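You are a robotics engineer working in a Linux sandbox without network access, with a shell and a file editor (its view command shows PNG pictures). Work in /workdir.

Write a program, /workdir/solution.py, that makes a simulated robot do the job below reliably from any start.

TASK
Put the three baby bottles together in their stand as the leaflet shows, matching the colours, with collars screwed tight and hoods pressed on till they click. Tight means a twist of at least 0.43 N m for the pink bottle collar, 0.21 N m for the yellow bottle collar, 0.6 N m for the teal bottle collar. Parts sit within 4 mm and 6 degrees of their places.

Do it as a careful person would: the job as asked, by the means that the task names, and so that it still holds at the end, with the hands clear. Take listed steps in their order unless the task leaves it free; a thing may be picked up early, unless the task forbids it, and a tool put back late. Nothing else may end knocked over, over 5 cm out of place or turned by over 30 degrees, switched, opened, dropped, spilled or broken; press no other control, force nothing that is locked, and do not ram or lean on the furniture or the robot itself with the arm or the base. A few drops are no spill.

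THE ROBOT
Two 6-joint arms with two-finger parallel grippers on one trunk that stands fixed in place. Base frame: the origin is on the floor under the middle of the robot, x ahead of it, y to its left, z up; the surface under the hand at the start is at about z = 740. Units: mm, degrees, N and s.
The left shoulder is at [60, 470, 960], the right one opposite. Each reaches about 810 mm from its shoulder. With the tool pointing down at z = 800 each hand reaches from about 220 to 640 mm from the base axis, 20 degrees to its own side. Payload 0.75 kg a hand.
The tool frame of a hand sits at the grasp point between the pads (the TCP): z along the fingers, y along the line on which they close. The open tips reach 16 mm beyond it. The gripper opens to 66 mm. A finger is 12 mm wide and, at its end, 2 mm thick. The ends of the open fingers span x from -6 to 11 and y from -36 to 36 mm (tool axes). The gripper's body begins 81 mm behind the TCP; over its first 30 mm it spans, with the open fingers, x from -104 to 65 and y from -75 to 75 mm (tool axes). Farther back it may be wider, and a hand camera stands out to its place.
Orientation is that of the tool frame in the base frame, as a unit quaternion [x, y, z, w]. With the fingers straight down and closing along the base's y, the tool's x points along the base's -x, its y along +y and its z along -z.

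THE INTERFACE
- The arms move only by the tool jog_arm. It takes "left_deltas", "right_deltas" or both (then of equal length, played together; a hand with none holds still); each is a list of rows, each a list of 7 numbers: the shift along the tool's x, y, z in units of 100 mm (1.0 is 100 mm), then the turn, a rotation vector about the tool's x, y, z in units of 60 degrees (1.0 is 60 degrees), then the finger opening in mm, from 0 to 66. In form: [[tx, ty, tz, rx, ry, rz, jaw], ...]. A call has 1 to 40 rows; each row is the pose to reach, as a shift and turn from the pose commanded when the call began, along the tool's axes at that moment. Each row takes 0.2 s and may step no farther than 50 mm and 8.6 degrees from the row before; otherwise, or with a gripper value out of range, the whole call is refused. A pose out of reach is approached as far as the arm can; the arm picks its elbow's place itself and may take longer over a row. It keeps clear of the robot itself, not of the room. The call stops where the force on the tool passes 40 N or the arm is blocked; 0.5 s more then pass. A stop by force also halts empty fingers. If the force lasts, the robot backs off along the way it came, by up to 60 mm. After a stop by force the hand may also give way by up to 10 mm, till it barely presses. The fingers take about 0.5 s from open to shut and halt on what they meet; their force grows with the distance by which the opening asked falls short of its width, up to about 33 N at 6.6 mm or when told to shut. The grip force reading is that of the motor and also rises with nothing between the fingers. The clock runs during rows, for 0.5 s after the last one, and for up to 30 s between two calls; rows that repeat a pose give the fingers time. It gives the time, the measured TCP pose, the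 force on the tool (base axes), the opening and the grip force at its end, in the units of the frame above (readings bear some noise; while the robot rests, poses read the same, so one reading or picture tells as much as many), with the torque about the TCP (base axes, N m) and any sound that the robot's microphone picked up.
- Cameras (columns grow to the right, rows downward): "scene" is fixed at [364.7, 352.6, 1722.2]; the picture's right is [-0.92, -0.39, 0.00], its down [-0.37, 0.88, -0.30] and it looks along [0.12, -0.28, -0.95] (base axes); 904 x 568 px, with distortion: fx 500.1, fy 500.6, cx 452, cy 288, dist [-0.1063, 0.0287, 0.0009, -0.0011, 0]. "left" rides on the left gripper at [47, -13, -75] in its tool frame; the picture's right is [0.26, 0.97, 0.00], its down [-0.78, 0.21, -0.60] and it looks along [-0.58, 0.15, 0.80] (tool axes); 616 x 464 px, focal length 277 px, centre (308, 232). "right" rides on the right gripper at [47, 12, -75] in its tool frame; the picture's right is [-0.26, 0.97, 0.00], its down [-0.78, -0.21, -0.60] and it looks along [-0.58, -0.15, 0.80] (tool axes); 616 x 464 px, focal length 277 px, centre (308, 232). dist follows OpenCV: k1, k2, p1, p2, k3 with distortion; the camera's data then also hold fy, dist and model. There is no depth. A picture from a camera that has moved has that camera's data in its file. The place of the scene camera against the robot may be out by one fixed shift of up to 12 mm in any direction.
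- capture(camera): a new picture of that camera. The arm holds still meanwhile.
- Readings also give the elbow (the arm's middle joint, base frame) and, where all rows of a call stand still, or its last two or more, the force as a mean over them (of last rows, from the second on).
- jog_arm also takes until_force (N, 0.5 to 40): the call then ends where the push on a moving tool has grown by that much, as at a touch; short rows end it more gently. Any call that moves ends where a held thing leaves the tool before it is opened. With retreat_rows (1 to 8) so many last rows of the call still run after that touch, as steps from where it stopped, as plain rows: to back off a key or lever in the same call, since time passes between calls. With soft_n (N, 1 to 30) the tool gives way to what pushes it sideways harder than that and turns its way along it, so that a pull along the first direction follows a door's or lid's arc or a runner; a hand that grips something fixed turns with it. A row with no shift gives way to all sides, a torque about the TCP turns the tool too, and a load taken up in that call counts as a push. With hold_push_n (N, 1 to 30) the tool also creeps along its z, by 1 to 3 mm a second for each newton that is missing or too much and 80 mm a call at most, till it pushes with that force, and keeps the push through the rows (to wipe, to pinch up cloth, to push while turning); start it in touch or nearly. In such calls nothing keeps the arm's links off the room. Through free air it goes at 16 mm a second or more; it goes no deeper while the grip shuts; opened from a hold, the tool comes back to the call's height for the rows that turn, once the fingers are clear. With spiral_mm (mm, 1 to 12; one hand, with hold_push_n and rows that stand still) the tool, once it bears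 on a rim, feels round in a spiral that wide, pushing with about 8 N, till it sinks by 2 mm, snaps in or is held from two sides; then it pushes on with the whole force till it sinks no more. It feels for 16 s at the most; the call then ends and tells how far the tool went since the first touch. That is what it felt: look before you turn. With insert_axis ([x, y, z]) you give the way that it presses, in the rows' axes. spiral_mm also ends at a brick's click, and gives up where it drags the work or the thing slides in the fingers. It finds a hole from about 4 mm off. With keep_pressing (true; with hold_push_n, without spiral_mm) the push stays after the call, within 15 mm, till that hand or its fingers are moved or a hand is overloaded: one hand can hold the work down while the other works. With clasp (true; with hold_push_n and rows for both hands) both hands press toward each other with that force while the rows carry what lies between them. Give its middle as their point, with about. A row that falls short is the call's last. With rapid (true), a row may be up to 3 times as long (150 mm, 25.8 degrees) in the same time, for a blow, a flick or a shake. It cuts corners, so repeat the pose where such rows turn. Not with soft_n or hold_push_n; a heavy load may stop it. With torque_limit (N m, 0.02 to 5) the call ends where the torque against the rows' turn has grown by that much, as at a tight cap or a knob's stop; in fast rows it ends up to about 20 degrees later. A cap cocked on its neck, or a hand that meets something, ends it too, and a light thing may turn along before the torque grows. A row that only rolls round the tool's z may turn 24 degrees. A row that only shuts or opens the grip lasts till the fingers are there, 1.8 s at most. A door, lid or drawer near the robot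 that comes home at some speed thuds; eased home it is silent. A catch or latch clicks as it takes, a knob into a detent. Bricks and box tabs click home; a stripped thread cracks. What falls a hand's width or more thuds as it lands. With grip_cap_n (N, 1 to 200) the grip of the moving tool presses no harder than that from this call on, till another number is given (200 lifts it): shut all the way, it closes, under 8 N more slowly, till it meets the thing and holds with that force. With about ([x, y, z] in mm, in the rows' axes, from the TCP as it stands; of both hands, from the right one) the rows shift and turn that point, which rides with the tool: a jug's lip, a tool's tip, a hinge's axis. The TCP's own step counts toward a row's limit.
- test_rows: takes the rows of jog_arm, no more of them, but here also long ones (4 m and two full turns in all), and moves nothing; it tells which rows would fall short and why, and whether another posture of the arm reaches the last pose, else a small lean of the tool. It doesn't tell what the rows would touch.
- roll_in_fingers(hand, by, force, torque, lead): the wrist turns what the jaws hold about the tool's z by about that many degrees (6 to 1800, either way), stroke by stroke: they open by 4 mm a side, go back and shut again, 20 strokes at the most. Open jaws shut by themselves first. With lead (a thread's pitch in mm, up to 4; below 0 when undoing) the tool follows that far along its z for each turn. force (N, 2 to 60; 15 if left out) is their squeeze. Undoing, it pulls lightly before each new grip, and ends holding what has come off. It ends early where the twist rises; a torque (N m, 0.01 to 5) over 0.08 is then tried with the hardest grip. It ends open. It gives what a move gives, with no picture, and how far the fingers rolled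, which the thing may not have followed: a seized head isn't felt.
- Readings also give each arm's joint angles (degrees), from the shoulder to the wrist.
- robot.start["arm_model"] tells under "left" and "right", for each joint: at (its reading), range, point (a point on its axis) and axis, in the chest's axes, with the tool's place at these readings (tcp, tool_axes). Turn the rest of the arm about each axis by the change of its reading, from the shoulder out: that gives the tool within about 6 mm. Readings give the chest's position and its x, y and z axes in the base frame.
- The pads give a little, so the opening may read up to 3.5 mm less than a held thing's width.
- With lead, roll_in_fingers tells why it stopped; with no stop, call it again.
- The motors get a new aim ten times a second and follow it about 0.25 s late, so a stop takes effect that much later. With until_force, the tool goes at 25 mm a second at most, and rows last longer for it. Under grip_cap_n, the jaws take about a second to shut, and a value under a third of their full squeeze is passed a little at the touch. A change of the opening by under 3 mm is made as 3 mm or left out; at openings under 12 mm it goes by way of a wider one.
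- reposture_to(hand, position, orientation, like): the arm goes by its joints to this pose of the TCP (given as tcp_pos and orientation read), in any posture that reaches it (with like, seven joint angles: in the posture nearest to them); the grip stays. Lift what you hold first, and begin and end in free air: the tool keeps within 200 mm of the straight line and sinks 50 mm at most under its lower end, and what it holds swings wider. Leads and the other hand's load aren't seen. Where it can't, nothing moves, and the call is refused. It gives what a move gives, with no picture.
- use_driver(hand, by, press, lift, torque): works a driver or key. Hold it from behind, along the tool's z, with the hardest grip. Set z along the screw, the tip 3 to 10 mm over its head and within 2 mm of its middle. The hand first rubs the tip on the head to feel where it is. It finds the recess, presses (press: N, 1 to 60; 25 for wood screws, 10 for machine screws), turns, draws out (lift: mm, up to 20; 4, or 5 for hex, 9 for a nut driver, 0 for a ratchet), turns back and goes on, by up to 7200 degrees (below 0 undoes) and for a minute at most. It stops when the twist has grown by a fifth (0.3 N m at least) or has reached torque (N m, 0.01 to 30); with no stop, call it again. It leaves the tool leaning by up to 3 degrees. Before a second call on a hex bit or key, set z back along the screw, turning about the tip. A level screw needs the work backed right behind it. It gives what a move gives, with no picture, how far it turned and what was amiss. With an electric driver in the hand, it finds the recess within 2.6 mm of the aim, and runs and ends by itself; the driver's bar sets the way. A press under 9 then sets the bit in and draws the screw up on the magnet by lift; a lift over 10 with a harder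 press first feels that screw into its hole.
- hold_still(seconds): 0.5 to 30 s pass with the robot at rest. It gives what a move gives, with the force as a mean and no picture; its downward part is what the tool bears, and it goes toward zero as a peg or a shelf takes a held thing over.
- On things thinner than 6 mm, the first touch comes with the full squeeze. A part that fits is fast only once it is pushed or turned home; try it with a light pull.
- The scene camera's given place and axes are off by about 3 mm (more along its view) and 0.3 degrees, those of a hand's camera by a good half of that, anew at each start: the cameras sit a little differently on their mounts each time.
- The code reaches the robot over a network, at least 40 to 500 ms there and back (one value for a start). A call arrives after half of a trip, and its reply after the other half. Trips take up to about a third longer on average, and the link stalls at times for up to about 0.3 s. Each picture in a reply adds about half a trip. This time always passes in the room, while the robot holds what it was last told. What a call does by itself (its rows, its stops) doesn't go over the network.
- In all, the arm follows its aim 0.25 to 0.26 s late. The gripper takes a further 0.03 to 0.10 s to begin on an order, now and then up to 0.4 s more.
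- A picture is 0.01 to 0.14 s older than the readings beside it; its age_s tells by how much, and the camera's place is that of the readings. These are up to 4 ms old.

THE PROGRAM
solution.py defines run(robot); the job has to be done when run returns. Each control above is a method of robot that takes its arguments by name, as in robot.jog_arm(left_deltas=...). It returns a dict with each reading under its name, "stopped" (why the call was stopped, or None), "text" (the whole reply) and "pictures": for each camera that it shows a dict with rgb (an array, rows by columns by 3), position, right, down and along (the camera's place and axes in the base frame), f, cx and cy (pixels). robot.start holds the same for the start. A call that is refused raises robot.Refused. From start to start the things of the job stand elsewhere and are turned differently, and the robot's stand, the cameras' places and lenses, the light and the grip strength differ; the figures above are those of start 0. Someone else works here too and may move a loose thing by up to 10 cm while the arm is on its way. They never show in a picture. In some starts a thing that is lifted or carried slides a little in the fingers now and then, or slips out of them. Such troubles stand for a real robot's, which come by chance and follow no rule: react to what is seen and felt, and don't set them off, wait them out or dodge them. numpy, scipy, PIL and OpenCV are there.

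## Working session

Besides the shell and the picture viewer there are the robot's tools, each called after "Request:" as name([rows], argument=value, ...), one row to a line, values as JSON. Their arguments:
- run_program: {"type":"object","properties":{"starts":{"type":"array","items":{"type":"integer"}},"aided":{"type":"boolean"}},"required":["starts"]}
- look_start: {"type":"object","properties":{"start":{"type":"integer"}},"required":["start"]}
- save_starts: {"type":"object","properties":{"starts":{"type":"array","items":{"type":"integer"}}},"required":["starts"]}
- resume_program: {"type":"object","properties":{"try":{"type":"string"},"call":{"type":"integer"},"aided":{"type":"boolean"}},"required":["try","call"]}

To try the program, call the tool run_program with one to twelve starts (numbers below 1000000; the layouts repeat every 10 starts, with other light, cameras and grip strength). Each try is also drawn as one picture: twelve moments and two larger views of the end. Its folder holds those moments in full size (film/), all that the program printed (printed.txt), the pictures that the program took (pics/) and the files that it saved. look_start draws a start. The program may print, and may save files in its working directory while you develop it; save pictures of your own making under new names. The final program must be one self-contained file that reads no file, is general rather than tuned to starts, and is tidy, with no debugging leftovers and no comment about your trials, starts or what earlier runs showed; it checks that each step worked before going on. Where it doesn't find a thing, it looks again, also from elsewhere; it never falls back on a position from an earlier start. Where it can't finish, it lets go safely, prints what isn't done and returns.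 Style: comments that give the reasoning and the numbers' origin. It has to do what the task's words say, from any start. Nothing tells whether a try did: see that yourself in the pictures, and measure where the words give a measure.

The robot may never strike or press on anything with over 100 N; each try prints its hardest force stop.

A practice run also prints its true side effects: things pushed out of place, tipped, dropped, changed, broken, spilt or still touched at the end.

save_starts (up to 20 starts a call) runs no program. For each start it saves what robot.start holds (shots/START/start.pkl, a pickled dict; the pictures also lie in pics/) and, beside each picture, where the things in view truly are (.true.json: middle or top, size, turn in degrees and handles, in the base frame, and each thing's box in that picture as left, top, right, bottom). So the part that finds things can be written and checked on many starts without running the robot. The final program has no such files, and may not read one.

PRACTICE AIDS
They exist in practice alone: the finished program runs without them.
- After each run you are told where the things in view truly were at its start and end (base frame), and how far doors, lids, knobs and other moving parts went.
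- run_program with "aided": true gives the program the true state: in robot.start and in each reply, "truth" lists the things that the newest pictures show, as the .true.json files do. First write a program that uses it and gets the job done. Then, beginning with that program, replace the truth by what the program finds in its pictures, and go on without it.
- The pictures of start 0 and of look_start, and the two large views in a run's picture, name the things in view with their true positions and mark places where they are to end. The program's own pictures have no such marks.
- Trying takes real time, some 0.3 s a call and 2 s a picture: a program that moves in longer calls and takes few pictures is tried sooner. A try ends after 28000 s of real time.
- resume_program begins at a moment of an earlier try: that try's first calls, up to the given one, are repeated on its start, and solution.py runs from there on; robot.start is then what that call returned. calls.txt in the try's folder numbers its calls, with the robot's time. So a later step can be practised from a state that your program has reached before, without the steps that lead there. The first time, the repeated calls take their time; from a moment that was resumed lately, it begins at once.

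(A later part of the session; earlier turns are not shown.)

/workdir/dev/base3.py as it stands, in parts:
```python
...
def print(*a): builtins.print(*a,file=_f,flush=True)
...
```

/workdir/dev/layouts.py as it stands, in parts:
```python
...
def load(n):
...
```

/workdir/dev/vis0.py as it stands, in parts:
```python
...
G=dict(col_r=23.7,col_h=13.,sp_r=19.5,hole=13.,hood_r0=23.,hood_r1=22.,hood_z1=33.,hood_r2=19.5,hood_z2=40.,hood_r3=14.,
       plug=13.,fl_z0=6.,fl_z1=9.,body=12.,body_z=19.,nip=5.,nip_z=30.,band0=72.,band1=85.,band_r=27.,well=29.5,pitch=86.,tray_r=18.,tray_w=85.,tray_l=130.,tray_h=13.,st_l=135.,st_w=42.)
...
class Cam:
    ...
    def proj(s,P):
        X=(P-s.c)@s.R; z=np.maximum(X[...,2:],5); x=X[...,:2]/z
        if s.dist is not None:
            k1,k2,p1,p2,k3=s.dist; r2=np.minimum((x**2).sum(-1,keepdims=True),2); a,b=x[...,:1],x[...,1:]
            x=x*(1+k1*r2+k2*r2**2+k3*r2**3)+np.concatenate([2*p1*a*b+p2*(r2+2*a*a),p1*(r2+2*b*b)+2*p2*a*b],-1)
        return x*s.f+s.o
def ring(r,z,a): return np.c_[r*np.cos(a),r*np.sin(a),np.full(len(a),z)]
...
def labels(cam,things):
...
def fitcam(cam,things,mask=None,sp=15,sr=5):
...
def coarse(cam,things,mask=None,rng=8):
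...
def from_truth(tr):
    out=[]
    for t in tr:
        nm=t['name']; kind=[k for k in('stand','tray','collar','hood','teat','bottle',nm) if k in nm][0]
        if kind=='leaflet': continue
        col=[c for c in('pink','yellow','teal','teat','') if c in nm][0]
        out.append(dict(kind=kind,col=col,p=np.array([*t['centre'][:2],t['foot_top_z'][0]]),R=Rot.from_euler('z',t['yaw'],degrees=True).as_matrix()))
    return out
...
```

View /workdir/start0/pics/000_scene.png

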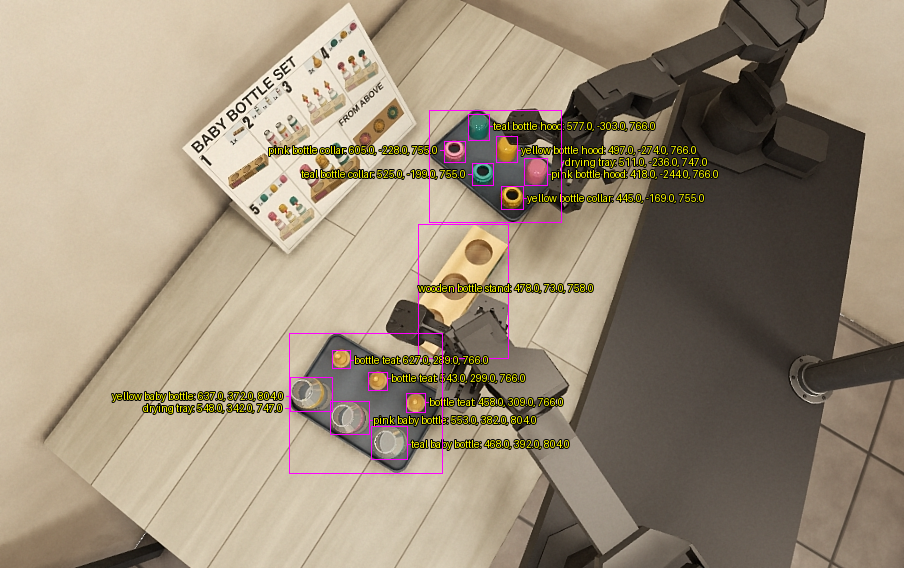

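```bash
cd /workdir && python3 - <<'E'
import pickle,cv2,numpy as np,sys
sys.path.insert(0,'dev')
from vis0 import Cam
ims=[]
for s in range(1,11):
    st,calls=pickle.load(open(f'runs/014_start{s}/calls.pkl','rb'))
    p=dict(calls[2][2]['pictures']['scene']); p['rgb']=cv2.imdecode(p['rgb'],1)
    c=Cam(p)
    X,Y=np.meshgrid(np.arange(850,150,-2.),np.arange(600,-450,-2.),indexing='ij')
    u=c.proj(np.stack([X,Y,0*X+765],-1)).astype(np.float32)
    im=cv2.remap(p['rgb'],u[...,0],u[...,1],cv2.INTER_LINEAR)
    cv2.putText(im,f"{s} {p['position'].astype(int)} f{p['f']:.0f}",(5,15),0,.5,(255,0,0),1)
    ims.append(im)
ims+=[ims[0]*0]*2
cv2.imwrite('tmp/a.png',np.vstack([np.hstack(ims[k:k+3]) for k in (0,3,6,9)])[...,::-1])
E
```

```text
(no output)
```

View /workdir/tmp/a.png

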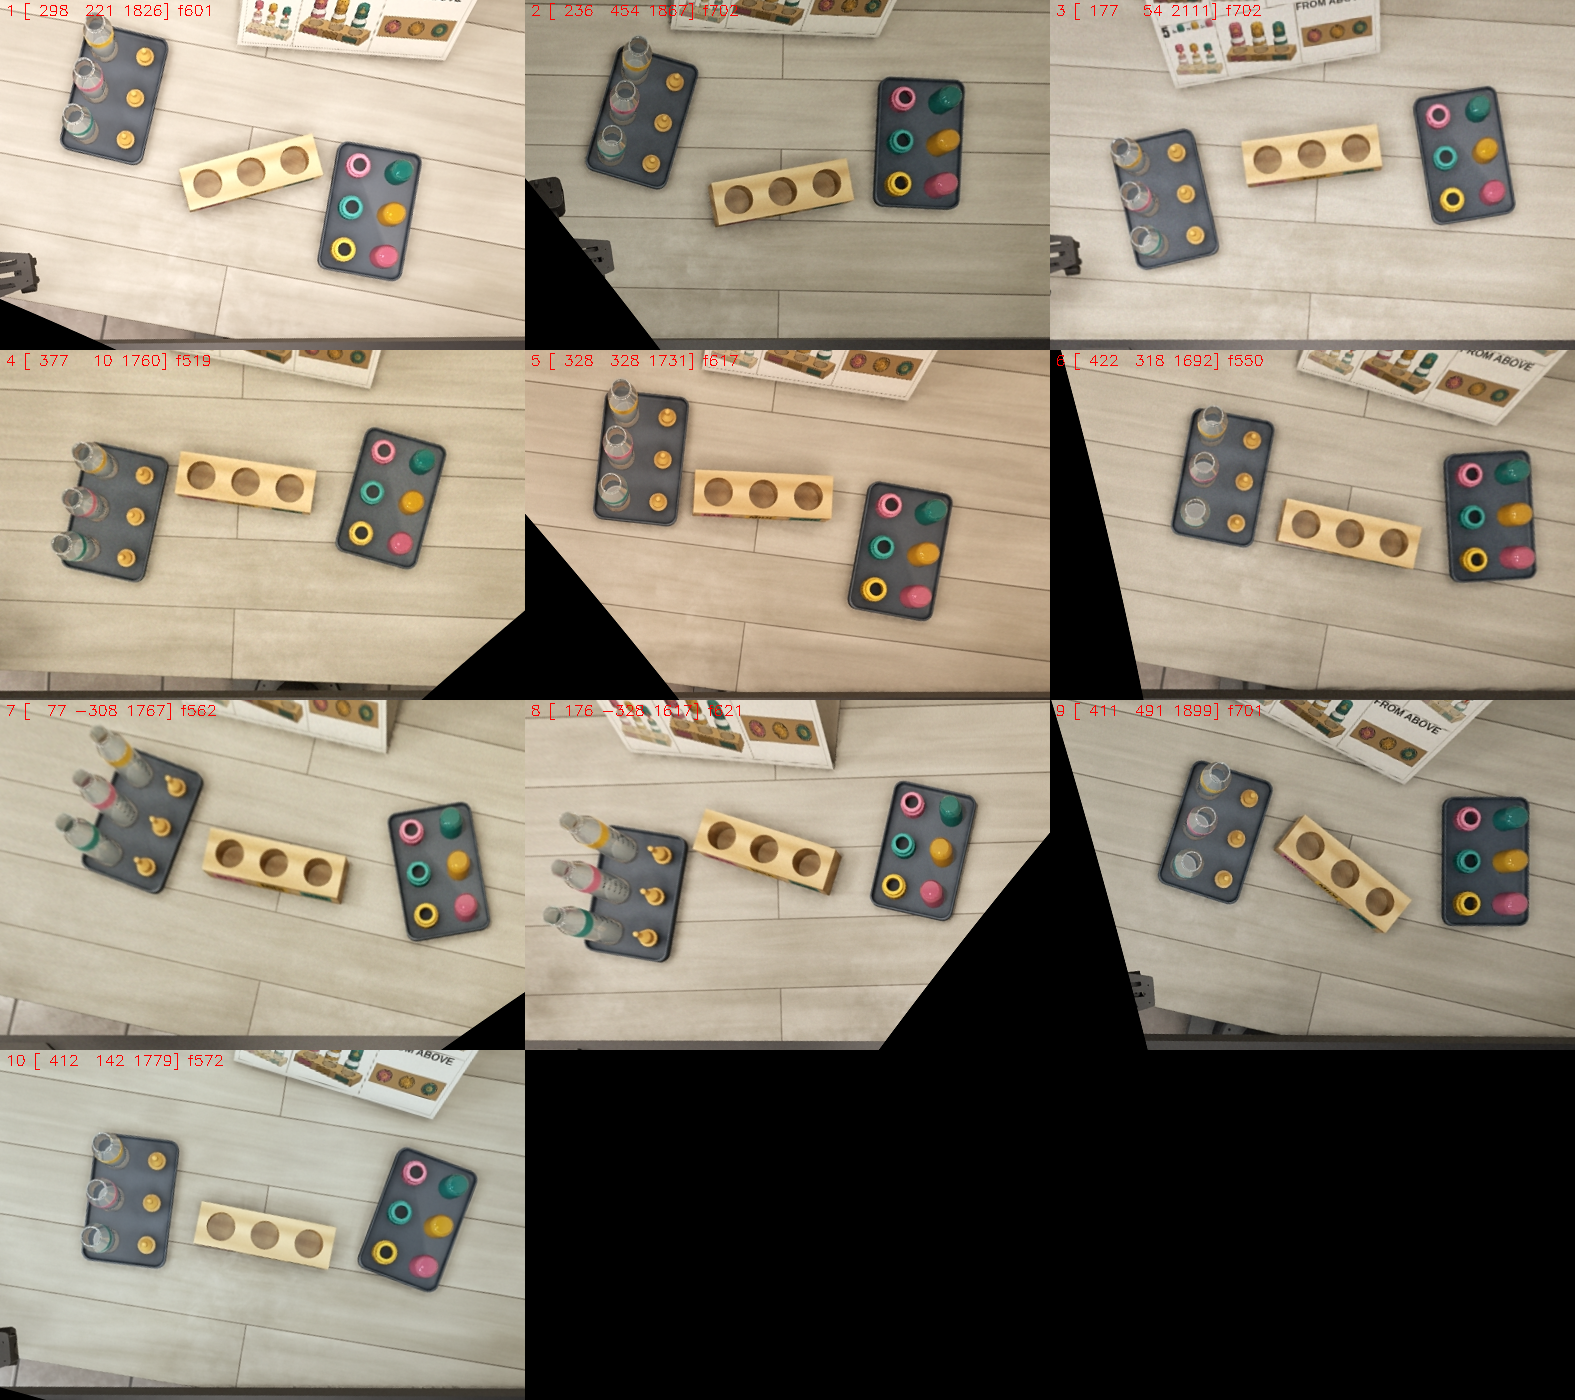

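```bash
cd /workdir && python3 - <<'E'
import pickle,cv2,numpy as np,sys
ims=[]
for s,idx in ((2,(0,2,3,5)),(7,(1,2,4,7)),(9,(0,3,8,9))):
    st,calls=pickle.load(open(f'runs/014_start{s}/calls.pkl','rb'))
    P=[cv2.imdecode(p['rgb'],1) for n,kw,r in calls if n=='capture' for k,p in r['pictures'].items() if k!='scene']
    ims+=[P[i] for i in idx[:3]]
cv2.imwrite('tmp/a.png',np.vstack([np.hstack(ims[k:k+3]) for k in (0,3,6)])[...,::-1])
E
```

```text
(no output)
```

View /workdir/tmp/a.png

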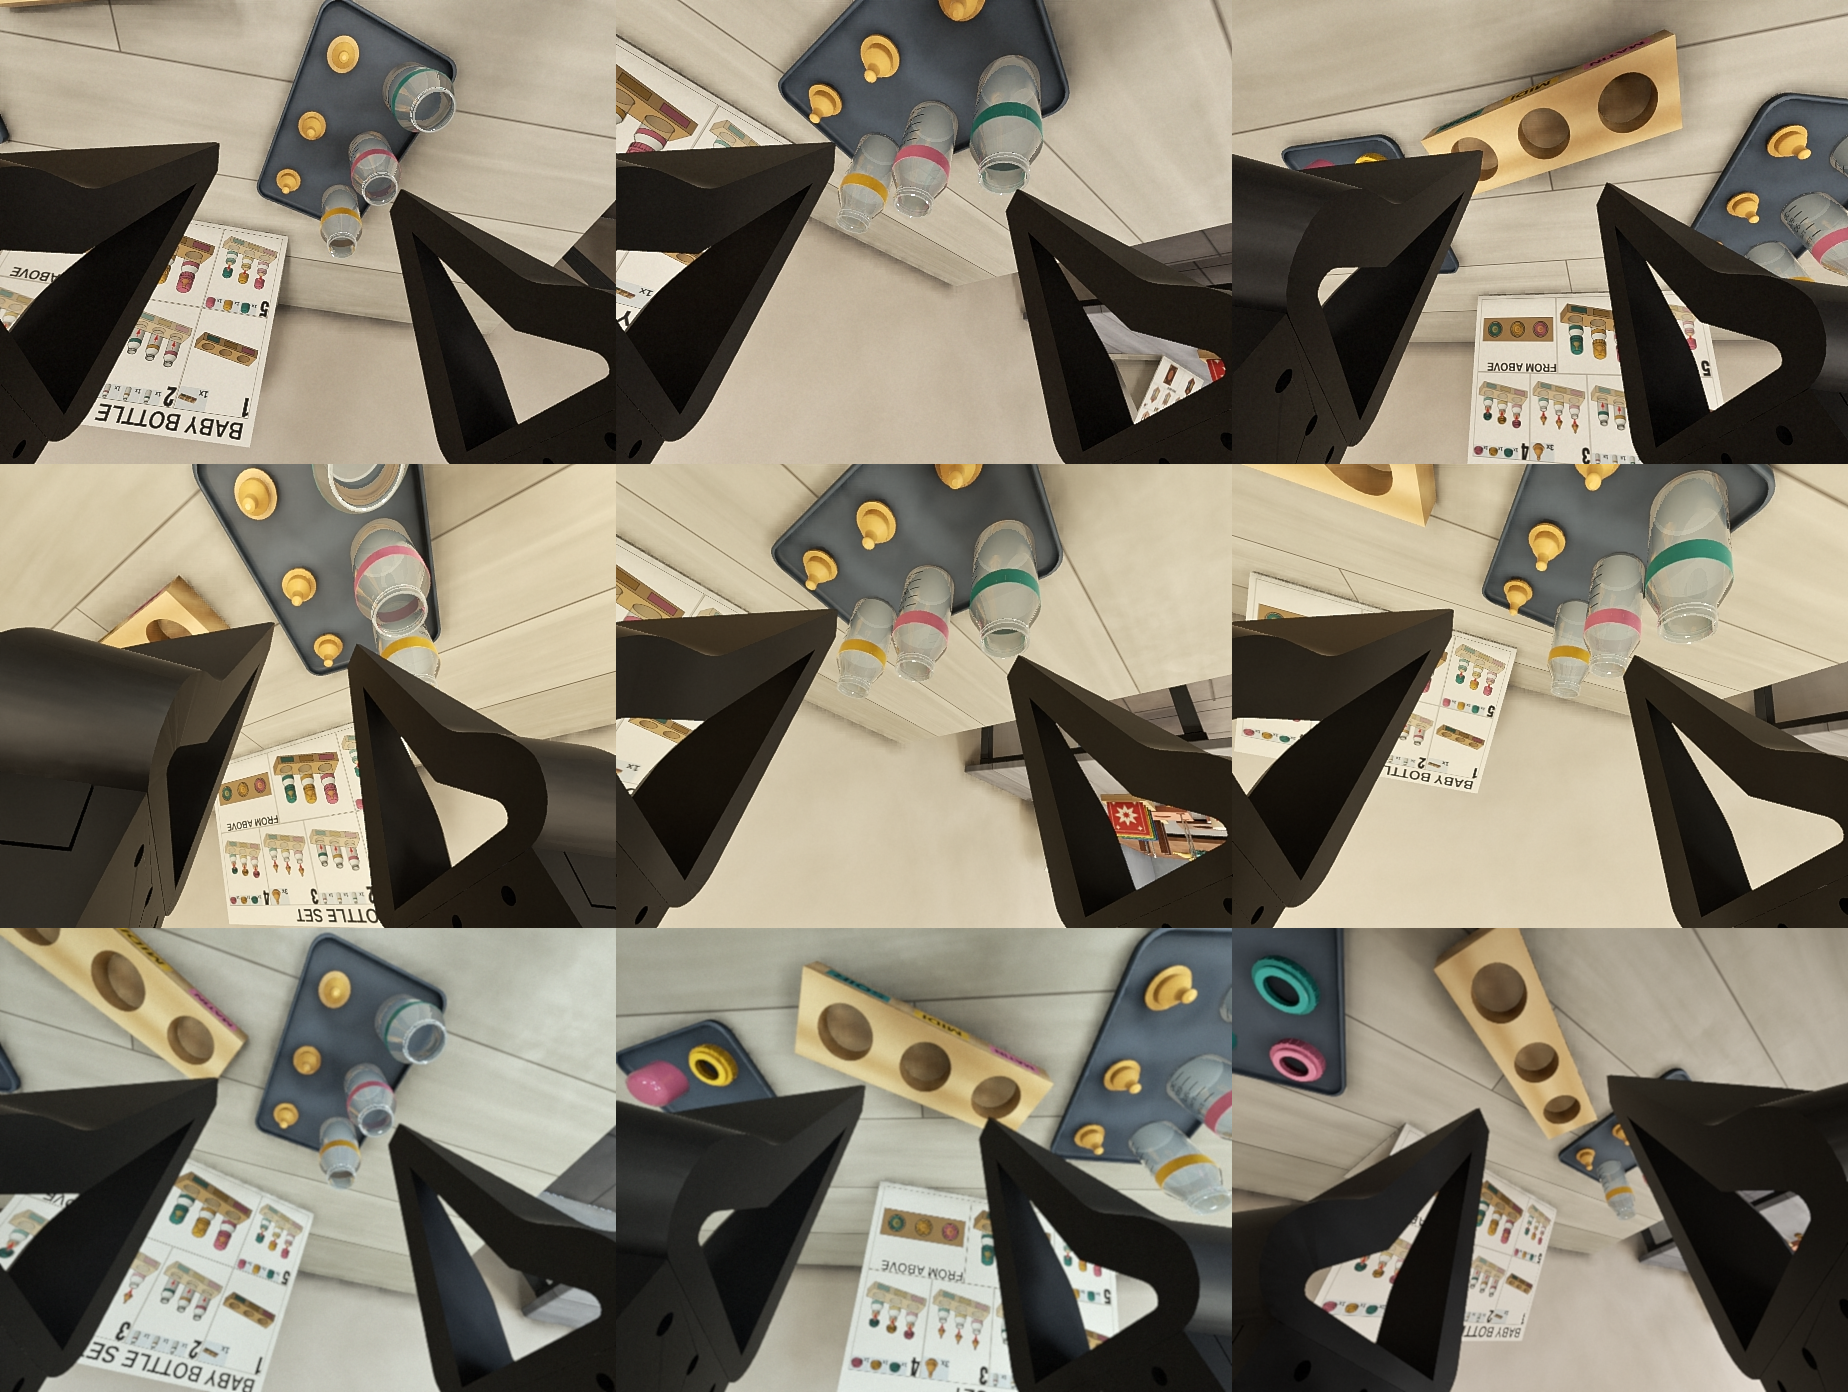

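```bash
cd /workdir && cat > dev/col1.py <<'E'
import pickle,cv2,numpy as np,sys
sys.path.insert(0,'dev')
import vis0
from vis0 import *
from layouts import load
G.update(sp_r=20.2,hole=13.4,hood_r0=23.2,hood_r1=22.4,hood_z1=31.6,hood_r2=20.9,hood_z2=37.8,hood_r3=12.2,plug=12.6,fl_z0=7.3,fl_z1=10.3,body=12.6,body_z=19.2,nip=5.3,band0=69.2,band1=84.1,well=28,pitch=88,tray_r=20.4,tray_h=12.4)
np.set_printoptions(suppress=True,precision=2,linewidth=200)
S={}
for s in range(1,11):
    st,calls=pickle.load(open(f'runs/014_start{s}/calls.pkl','rb'))
    tr={}
    for n,kw,r in calls:
        if n=='capture':
            for t in r['truth']: tr[(t['name'],round(t['centre'][0]/30),round(t['centre'][1]/30))]=t
    things=from_truth(tr.values()); row=[]
    for n,kw,r in calls:
        if n!='capture': continue
        (k,p),=r['pictures'].items(); p=dict(p); p['rgb']=cv2.imdecode(p['rgb'],1); c=Cam(p)
        mask=None
        if k!='scene':
            mask=cv2.dilate(cv2.morphologyEx((c.img.max(2)<48).astype(np.uint8),cv2.MORPH_OPEN,np.ones((7,7))),np.ones((7,7)))>0
            coarse(c,things)
        f=fitcam(c,things,mask)
        if f is None or f['inl']<.6: continue
        lab,_=labels(c,things)
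        if mask is not None: lab[mask]=99
        X,Y=np.meshgrid(np.arange(220,700,8.),np.arange(-400,500,8.)); P=np.c_[X.ravel(),Y.ravel(),X.ravel()*0+740]; P=P[(P-c.c)@c.R[:,2]>50]
        u=c.proj(P).round().astype(int); u=u[(u>=0).all(1)&(u<[c.w,c.h]).all(1)]; u=u[lab[u[:,1],u[:,0]]==-1]
        tab=np.median(c.img[u[:,1],u[:,0]],axis=0); row.append((k[0],tab.astype(int).tolist()))
        I=np.log(c.img/tab*200+12)-np.log(212); F=np.stack([I.mean(2),I[...,0]-I[...,1],I[...,2]-I[...,1]],-1)
        def add(name,m):
            if m.sum()>12: S.setdefault(name,[]).append(np.percentile(F[m],[20,50,80],axis=0))
        if mask is not None: add('finger',cv2.erode(mask.astype(np.uint8),np.ones((11,11)))>0)
        for i,t in enumerate(things):
            m=cv2.erode((lab==i).astype(np.uint8),np.ones((5,5)))>0
            def pts(P):
                u=c.proj(P@t['R'].T+t['p']).round().astype(int); u=u[(u>=0).all(1)&(u<[c.w,c.h]).all(1)]; mm=np.zeros_like(m); mm[u[:,1],u[:,0]]=1; return mm&m
            a=np.arange(0,6.28,.05)
            if t['kind']=='bottle':
                f0=np.arctan2(*(c.c-t['p'])@t['R'][:,[1,0]])
                if np.hypot(*(c.c-t['p'])[:2])/(c.c[2]-820)>.45:
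                    add('band '+t['col'],pts(ring(27,77,f0+(a-3.14)/4))); add('glass low',pts(ring(27,40,f0+(a-3.14)/4))); add('glass high',pts(ring(21,99,f0+(a-3.14)/4)))
            elif t['kind']=='stand':
                add('wood',pts(np.vstack([ring(35,36,a)+[88*j,0,0] for j in(-1,0,1)]))); add('well',pts(np.vstack([ring(23,36,a)+[88*j,0,0] for j in(-1,0,1)])))
                for sg in(1,-1):
                    if sg*((c.c-t['p'])@t['R'])[1]>130: add(f'side{sg}',pts(np.c_[np.linspace(-130,130,100),np.full(100,42*sg),np.full(100,18)]))
            elif t['kind']=='collar': add('collar '+t['col'],pts(ring(17,20,a))); add('hole',pts(ring(8,20,a)))
            else: add(t['kind']+' '+t['col'],m)
    print(s,' '.join(f'{k}{v}'.replace(' ','') for k,v in row))
for k,v in sorted(S.items()):
    v=np.array(v); print(f'{k:14s}',len(v),'med',np.median(v[:,1],0),'sd',v[:,1].std(0),'lo',np.median(v[:,0],0),'hi',np.median(v[:,2],0))
E
time python3 dev/col1.py
```

```text
1 s[235,221,202] l[80,72,65] l[185,170,153] l[196,181,162] l[194,180,161] l[192,179,162] r[212,201,182] r[235,223,202] r[232,217,195] r[213,202,183] r[224,213,193] r[237,223,201]
2 s[162,152,132] l[193,182,160] l[157,144,123] l[191,180,159] l[193,181,159] l[193,180,157] l[189,177,157] r[195,181,154] r[189,174,148] r[195,181,157] r[178,165,143] r[189,175,151]
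3 s[210,199,183] l[222,216,196] l[208,202,181] l[207,202,183] l[200,195,176] l[223,217,196] r[197,182,155] r[202,188,161] r[202,187,160] r[216,202,174] r[203,187,159]
4 s[208,192,163] l[175,159,134] l[177,160,134] l[163,149,125] l[165,149,123] l[161,147,122] r[166,173,160] r[171,176,161] r[160,167,155] r[152,157,144]
5 s[198,175,146] l[76,67,58] l[184,168,143] l[170,154,127] l[198,181,155] r[188,185,166] r[189,186,167] r[186,182,162] r[182,181,165] r[200,196,175]
6 s[188,174,153] l[176,169,151] l[160,151,133] l[210,201,183] l[168,159,141] l[175,167,150] r[198,186,166] r[195,185,168] r[196,185,166] r[209,199,180] r[198,188,170] r[207,195,175]
7 s[198,190,167] l[210,197,166] l[93,81,65] l[207,195,167] l[203,189,157] l[210,198,167] r[221,205,176] r[228,212,182] r[249,231,198] r[223,208,181] r[227,212,184] r[226,211,184] r[226,211,183]
8 s[198,186,167] l[179,163,143] l[180,161,138] l[190,171,149] l[190,171,148] l[201,183,160] r[101,90,72] r[233,222,196] r[254,252,226] r[254,245,218]
9 s[166,158,141] l[180,181,166] l[157,157,143] l[183,184,171] l[170,169,153] l[176,177,161] r[165,156,138] r[153,145,130] r[168,158,140] r[176,167,149] r[178,168,150] r[168,159,141]
10 s[188,187,172] l[206,194,174] l[185,172,152] l[211,200,180] l[191,180,160] l[199,188,169] l[220,209,189] r[201,185,164] r[221,206,186] r[213,198,177] r[220,205,185] r[234,218,197] r[222,207,186]
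band pink      56 med [-0.39  0.53  0.19] sd [0.25 0.1  0.07] lo [-0.43  0.51  0.17] hi [-0.34  0.55  0.21]
band teal      36 med [-0.8  -0.73 -0.07] sd [0.21 0.3  0.03] lo [-0.88 -0.77 -0.08] hi [-0.69 -0.69 -0.04]
band yellow    74 med [-0.54  0.22 -1.08] sd [0.2  0.04 0.21] lo [-0.57  0.2  -1.15] hi [-0.5   0.24 -0.99]
collar pink    64 med [0.04 0.26 0.19] sd [0.39 0.1  0.08] lo [0.02 0.25 0.19] hi [0.05 0.28 0.2 ]
collar teal    68 med [-0.22 -0.69  0.04] sd [0.25 0.22 0.02] lo [-0.24 -0.71  0.03] hi [-0.21 -0.66  0.04]
collar yellow  53 med [-0.08  0.06 -0.57] sd [0.31 0.06 0.3 ] lo [-0.12  0.06 -0.62] hi [-0.06  0.07 -0.53]
finger         105 med [-1.66  0.07 -0.09] sd [0.19 0.03 0.04] lo [-1.93  0.04 -0.12] hi [-1.49  0.1  -0.04]
glass high     166 med [-0.1  -0.03  0.04] sd [0.32 0.03 0.04] lo [-0.14 -0.04  0.03] hi [-0.07 -0.02  0.05]
glass low      159 med [-0.21 -0.05  0.05] sd [0.26 0.04 0.04] lo [-0.29 -0.05  0.03] hi [-0.18 -0.04  0.05]
hole           135 med [-1.18  0.01  0.08] sd [0.37 0.3  0.28] lo [-1.33 -0.01  0.06] hi [-0.98  0.08  0.09]
hood pink      60 med [-0.27  0.52  0.25] sd [0.25 0.18 0.07] lo [-0.45  0.47  0.21] hi [-0.22  0.56  0.27]
hood teal      67 med [-0.76 -0.7   0.01] sd [0.26 0.29 0.03] lo [-1.03 -1.02 -0.  ] hi [-0.57 -0.57  0.02]
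hood yellow    67 med [-0.52  0.21 -0.93] sd [0.24 0.08 0.37] lo [-0.68  0.18 -1.13] hi [-0.38  0.25 -0.81]
side-1         35 med [-0.69  0.18 -0.17] sd [0.17 0.17 0.14] lo [-0.99 -0.41 -0.65] hi [-0.46  0.41  0.08]
side1          2 med [-0.23  0.21 -0.38] sd [0.57 0.02 0.  ] lo [-0.26  0.2  -0.4 ] hi [-0.21  0.22 -0.36]
teat teat      224 med [-0.24  0.17 -0.53] sd [0.33 0.05 0.11] lo [-0.42  0.14 -0.61] hi [-0.15  0.23 -0.46]
tray           182 med [-0.66 -0.08  0.13] sd [0.28 0.05 0.06] lo [-0.88 -0.09  0.12] hi [-0.56 -0.07  0.14]
well           94 med [-0.78  0.24 -0.39] sd [0.24 0.08 0.15] lo [-1.    0.17 -0.49] hi [-0.55  0.29 -0.27]
wood           97 med [ 0.02  0.07 -0.18] sd [0.37 0.03 0.06] lo [-0.04  0.06 -0.22] hi [ 0.07  0.09 -0.14]
real	0m40.752s
user	0m40.444s
sys	0m0.327s
```

```bash
cd /workdir && python3 - <<'E'
import pickle,cv2,numpy as np
LOG,MOV=pickle.load(open('runs/004_start0/log.pkl','rb'))
print(len(LOG)); 
for i,l in enumerate(LOG[:40]):
    print(i,type(l), [ (k if not isinstance(k,(dict,np.ndarray)) else type(k).__name__) for k in l] if not isinstance(l,dict) else {k:(v if isinstance(v,(str,float,int)) else type(v).__name__) for k,v in l.items()})
    if i>3: break
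E
grep -n "LOG" dev/base3.py dev/*.py | head -12
```

```text
15
0 <class 'dict'> {'tag': 'gap', 'cam': 'left', 'pic': 'dict', 'truth': 'list', 'p': 'ndarray', 'R': 'ndarray', 'q': 'ndarray', 'F': 'ndarray', 'T': 'ndarray', 'gap': 65.9}
1 <class 'dict'> {'tag': 'gap', 'cam': 'right', 'pic': 'dict', 'truth': 'list', 'p': 'ndarray', 'R': 'ndarray', 'q': 'ndarray', 'F': 'ndarray', 'T': 'ndarray', 'gap': 65.9}
2 <class 'dict'> {'tag': 'gap', 'cam': 'left', 'pic': 'dict', 'truth': 'list', 'p': 'ndarray', 'R': 'ndarray', 'q': 'ndarray', 'F': 'ndarray', 'T': 'ndarray', 'gap': 48.1}
3 <class 'dict'> {'tag': 'gap', 'cam': 'right', 'pic': 'dict', 'truth': 'list', 'p': 'ndarray', 'R': 'ndarray', 'q': 'ndarray', 'F': 'ndarray', 'T': 'ndarray', 'gap': 48.1}
4 <class 'dict'> {'tag': 'gap', 'cam': 'left', 'pic': 'dict', 'truth': 'list', 'p': 'ndarray', 'R': 'ndarray', 'q': 'ndarray', 'F': 'ndarray', 'T': 'ndarray', 'gap': 30.0}
dev/base3.py:7:LOG=[]; MOV=[]; UP=np.array([0,0,1.])
dev/base3.py:65:        r=s.robot.capture(camera=s.name); LOG.append(dict(tag=tag,cam=s.name,pic=r['pictures'][s.name],truth=r.get('truth'),p=s.p,R=s.R,q=s.q,F=s.F,T=s.T,gap=s.gap)); tell(r,show); return r
dev/base3.py:70:    r=robot.capture(camera='scene'); LOG.append(dict(tag=tag,cam='scene',pic=r['pictures']['scene'],truth=r.get('truth'))); tell(r,show); return r
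dev/base3.py:72:def dump(): pickle.dump((LOG,MOV),open('log.pkl','wb'))
dev/base0.py:7:LOG=[]
dev/base0.py:27:    r=robot.capture(camera=cam); LOG.append((tag,cam,r)); return r
dev/base0.py:29:    pickle.dump(LOG,open('log.pkl','wb'))
dev/base1.py:8:LOG=[]; MOV=[]
dev/base1.py:32:        r=s.robot.capture(camera=s.name); LOG.append(dict(tag=tag,cam=s.name,pic=r['pictures'][s.name],truth=r.get('truth'),p=s.p,R=s.R,q=s.q,F=s.F,T=s.T,gap=s.gap)); return r
dev/base1.py:34:    r=robot.capture(camera='scene'); LOG.append(dict(tag=tag,cam='scene',pic=r['pictures']['scene'],truth=r.get('truth'))); return r
dev/base1.py:36:    pickle.dump((LOG,MOV),open('log.pkl','wb'))
dev/base2.py:7:LOG=[]; MOV=[]; UP=np.array([0,0,1.])
```

```bash
cd /workdir && cat > dev/fing.py <<'E'
import pickle,cv2,numpy as np,sys
sys.path.insert(0,'dev')
from vis0 import Cam
LOG,MOV=pickle.load(open('runs/004_start0/log.pkl','rb'))
def solid(pts): return np.array(pts,float)
# x, y outward from the pad face, z
TIP=solid([(8.5,0,15.5),(-1.4,0,16.4),(8.5,2,15.5),(-1.4,2,16.4),(23,0,-43),(-12.5,0,-53),(23,17,-43),(-12.5,19,-53)])
ROOT=solid([(23,0,-43),(-12.5,0,-53),(23,17,-43),(-12.5,19,-53),(30,0,-50),(30,0,-72),(-22,0,-72),(30,25,-50),(30,25,-72),(-22,25,-72),(-22,0,-60),(-22,25,-60)])
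ims=[]
for l in LOG[:8]:
    c=Cam(l['pic']); im=(255*(c.rgb/255.)**.55).astype(np.uint8)
    for sg in(1,-1):
        for S,col in((TIP,(255,0,0)),(ROOT,(0,200,0))):
            P=S.copy(); P[:,1]=sg*(P[:,1]+l['gap']/2)
            Q=np.array([a+t*(b-a) for a in P for b in P for t in np.linspace(0,1,30)])@l['R'].T+l['p']; Q=Q[(Q-c.c)@c.R[:,2]>3]
            cv2.polylines(im,[cv2.convexHull(np.clip(c.proj(Q),-1e4,1e4).astype(np.int32))],True,col,1)
    ims.append(im)
cv2.imwrite('tmp/a.png',np.vstack([np.hstack([ims[0],ims[2],ims[4]]),np.hstack([ims[1],ims[3],ims[7]])])[...,::-1])
E
python3 dev/fing.py
```

```text
(no output)
```

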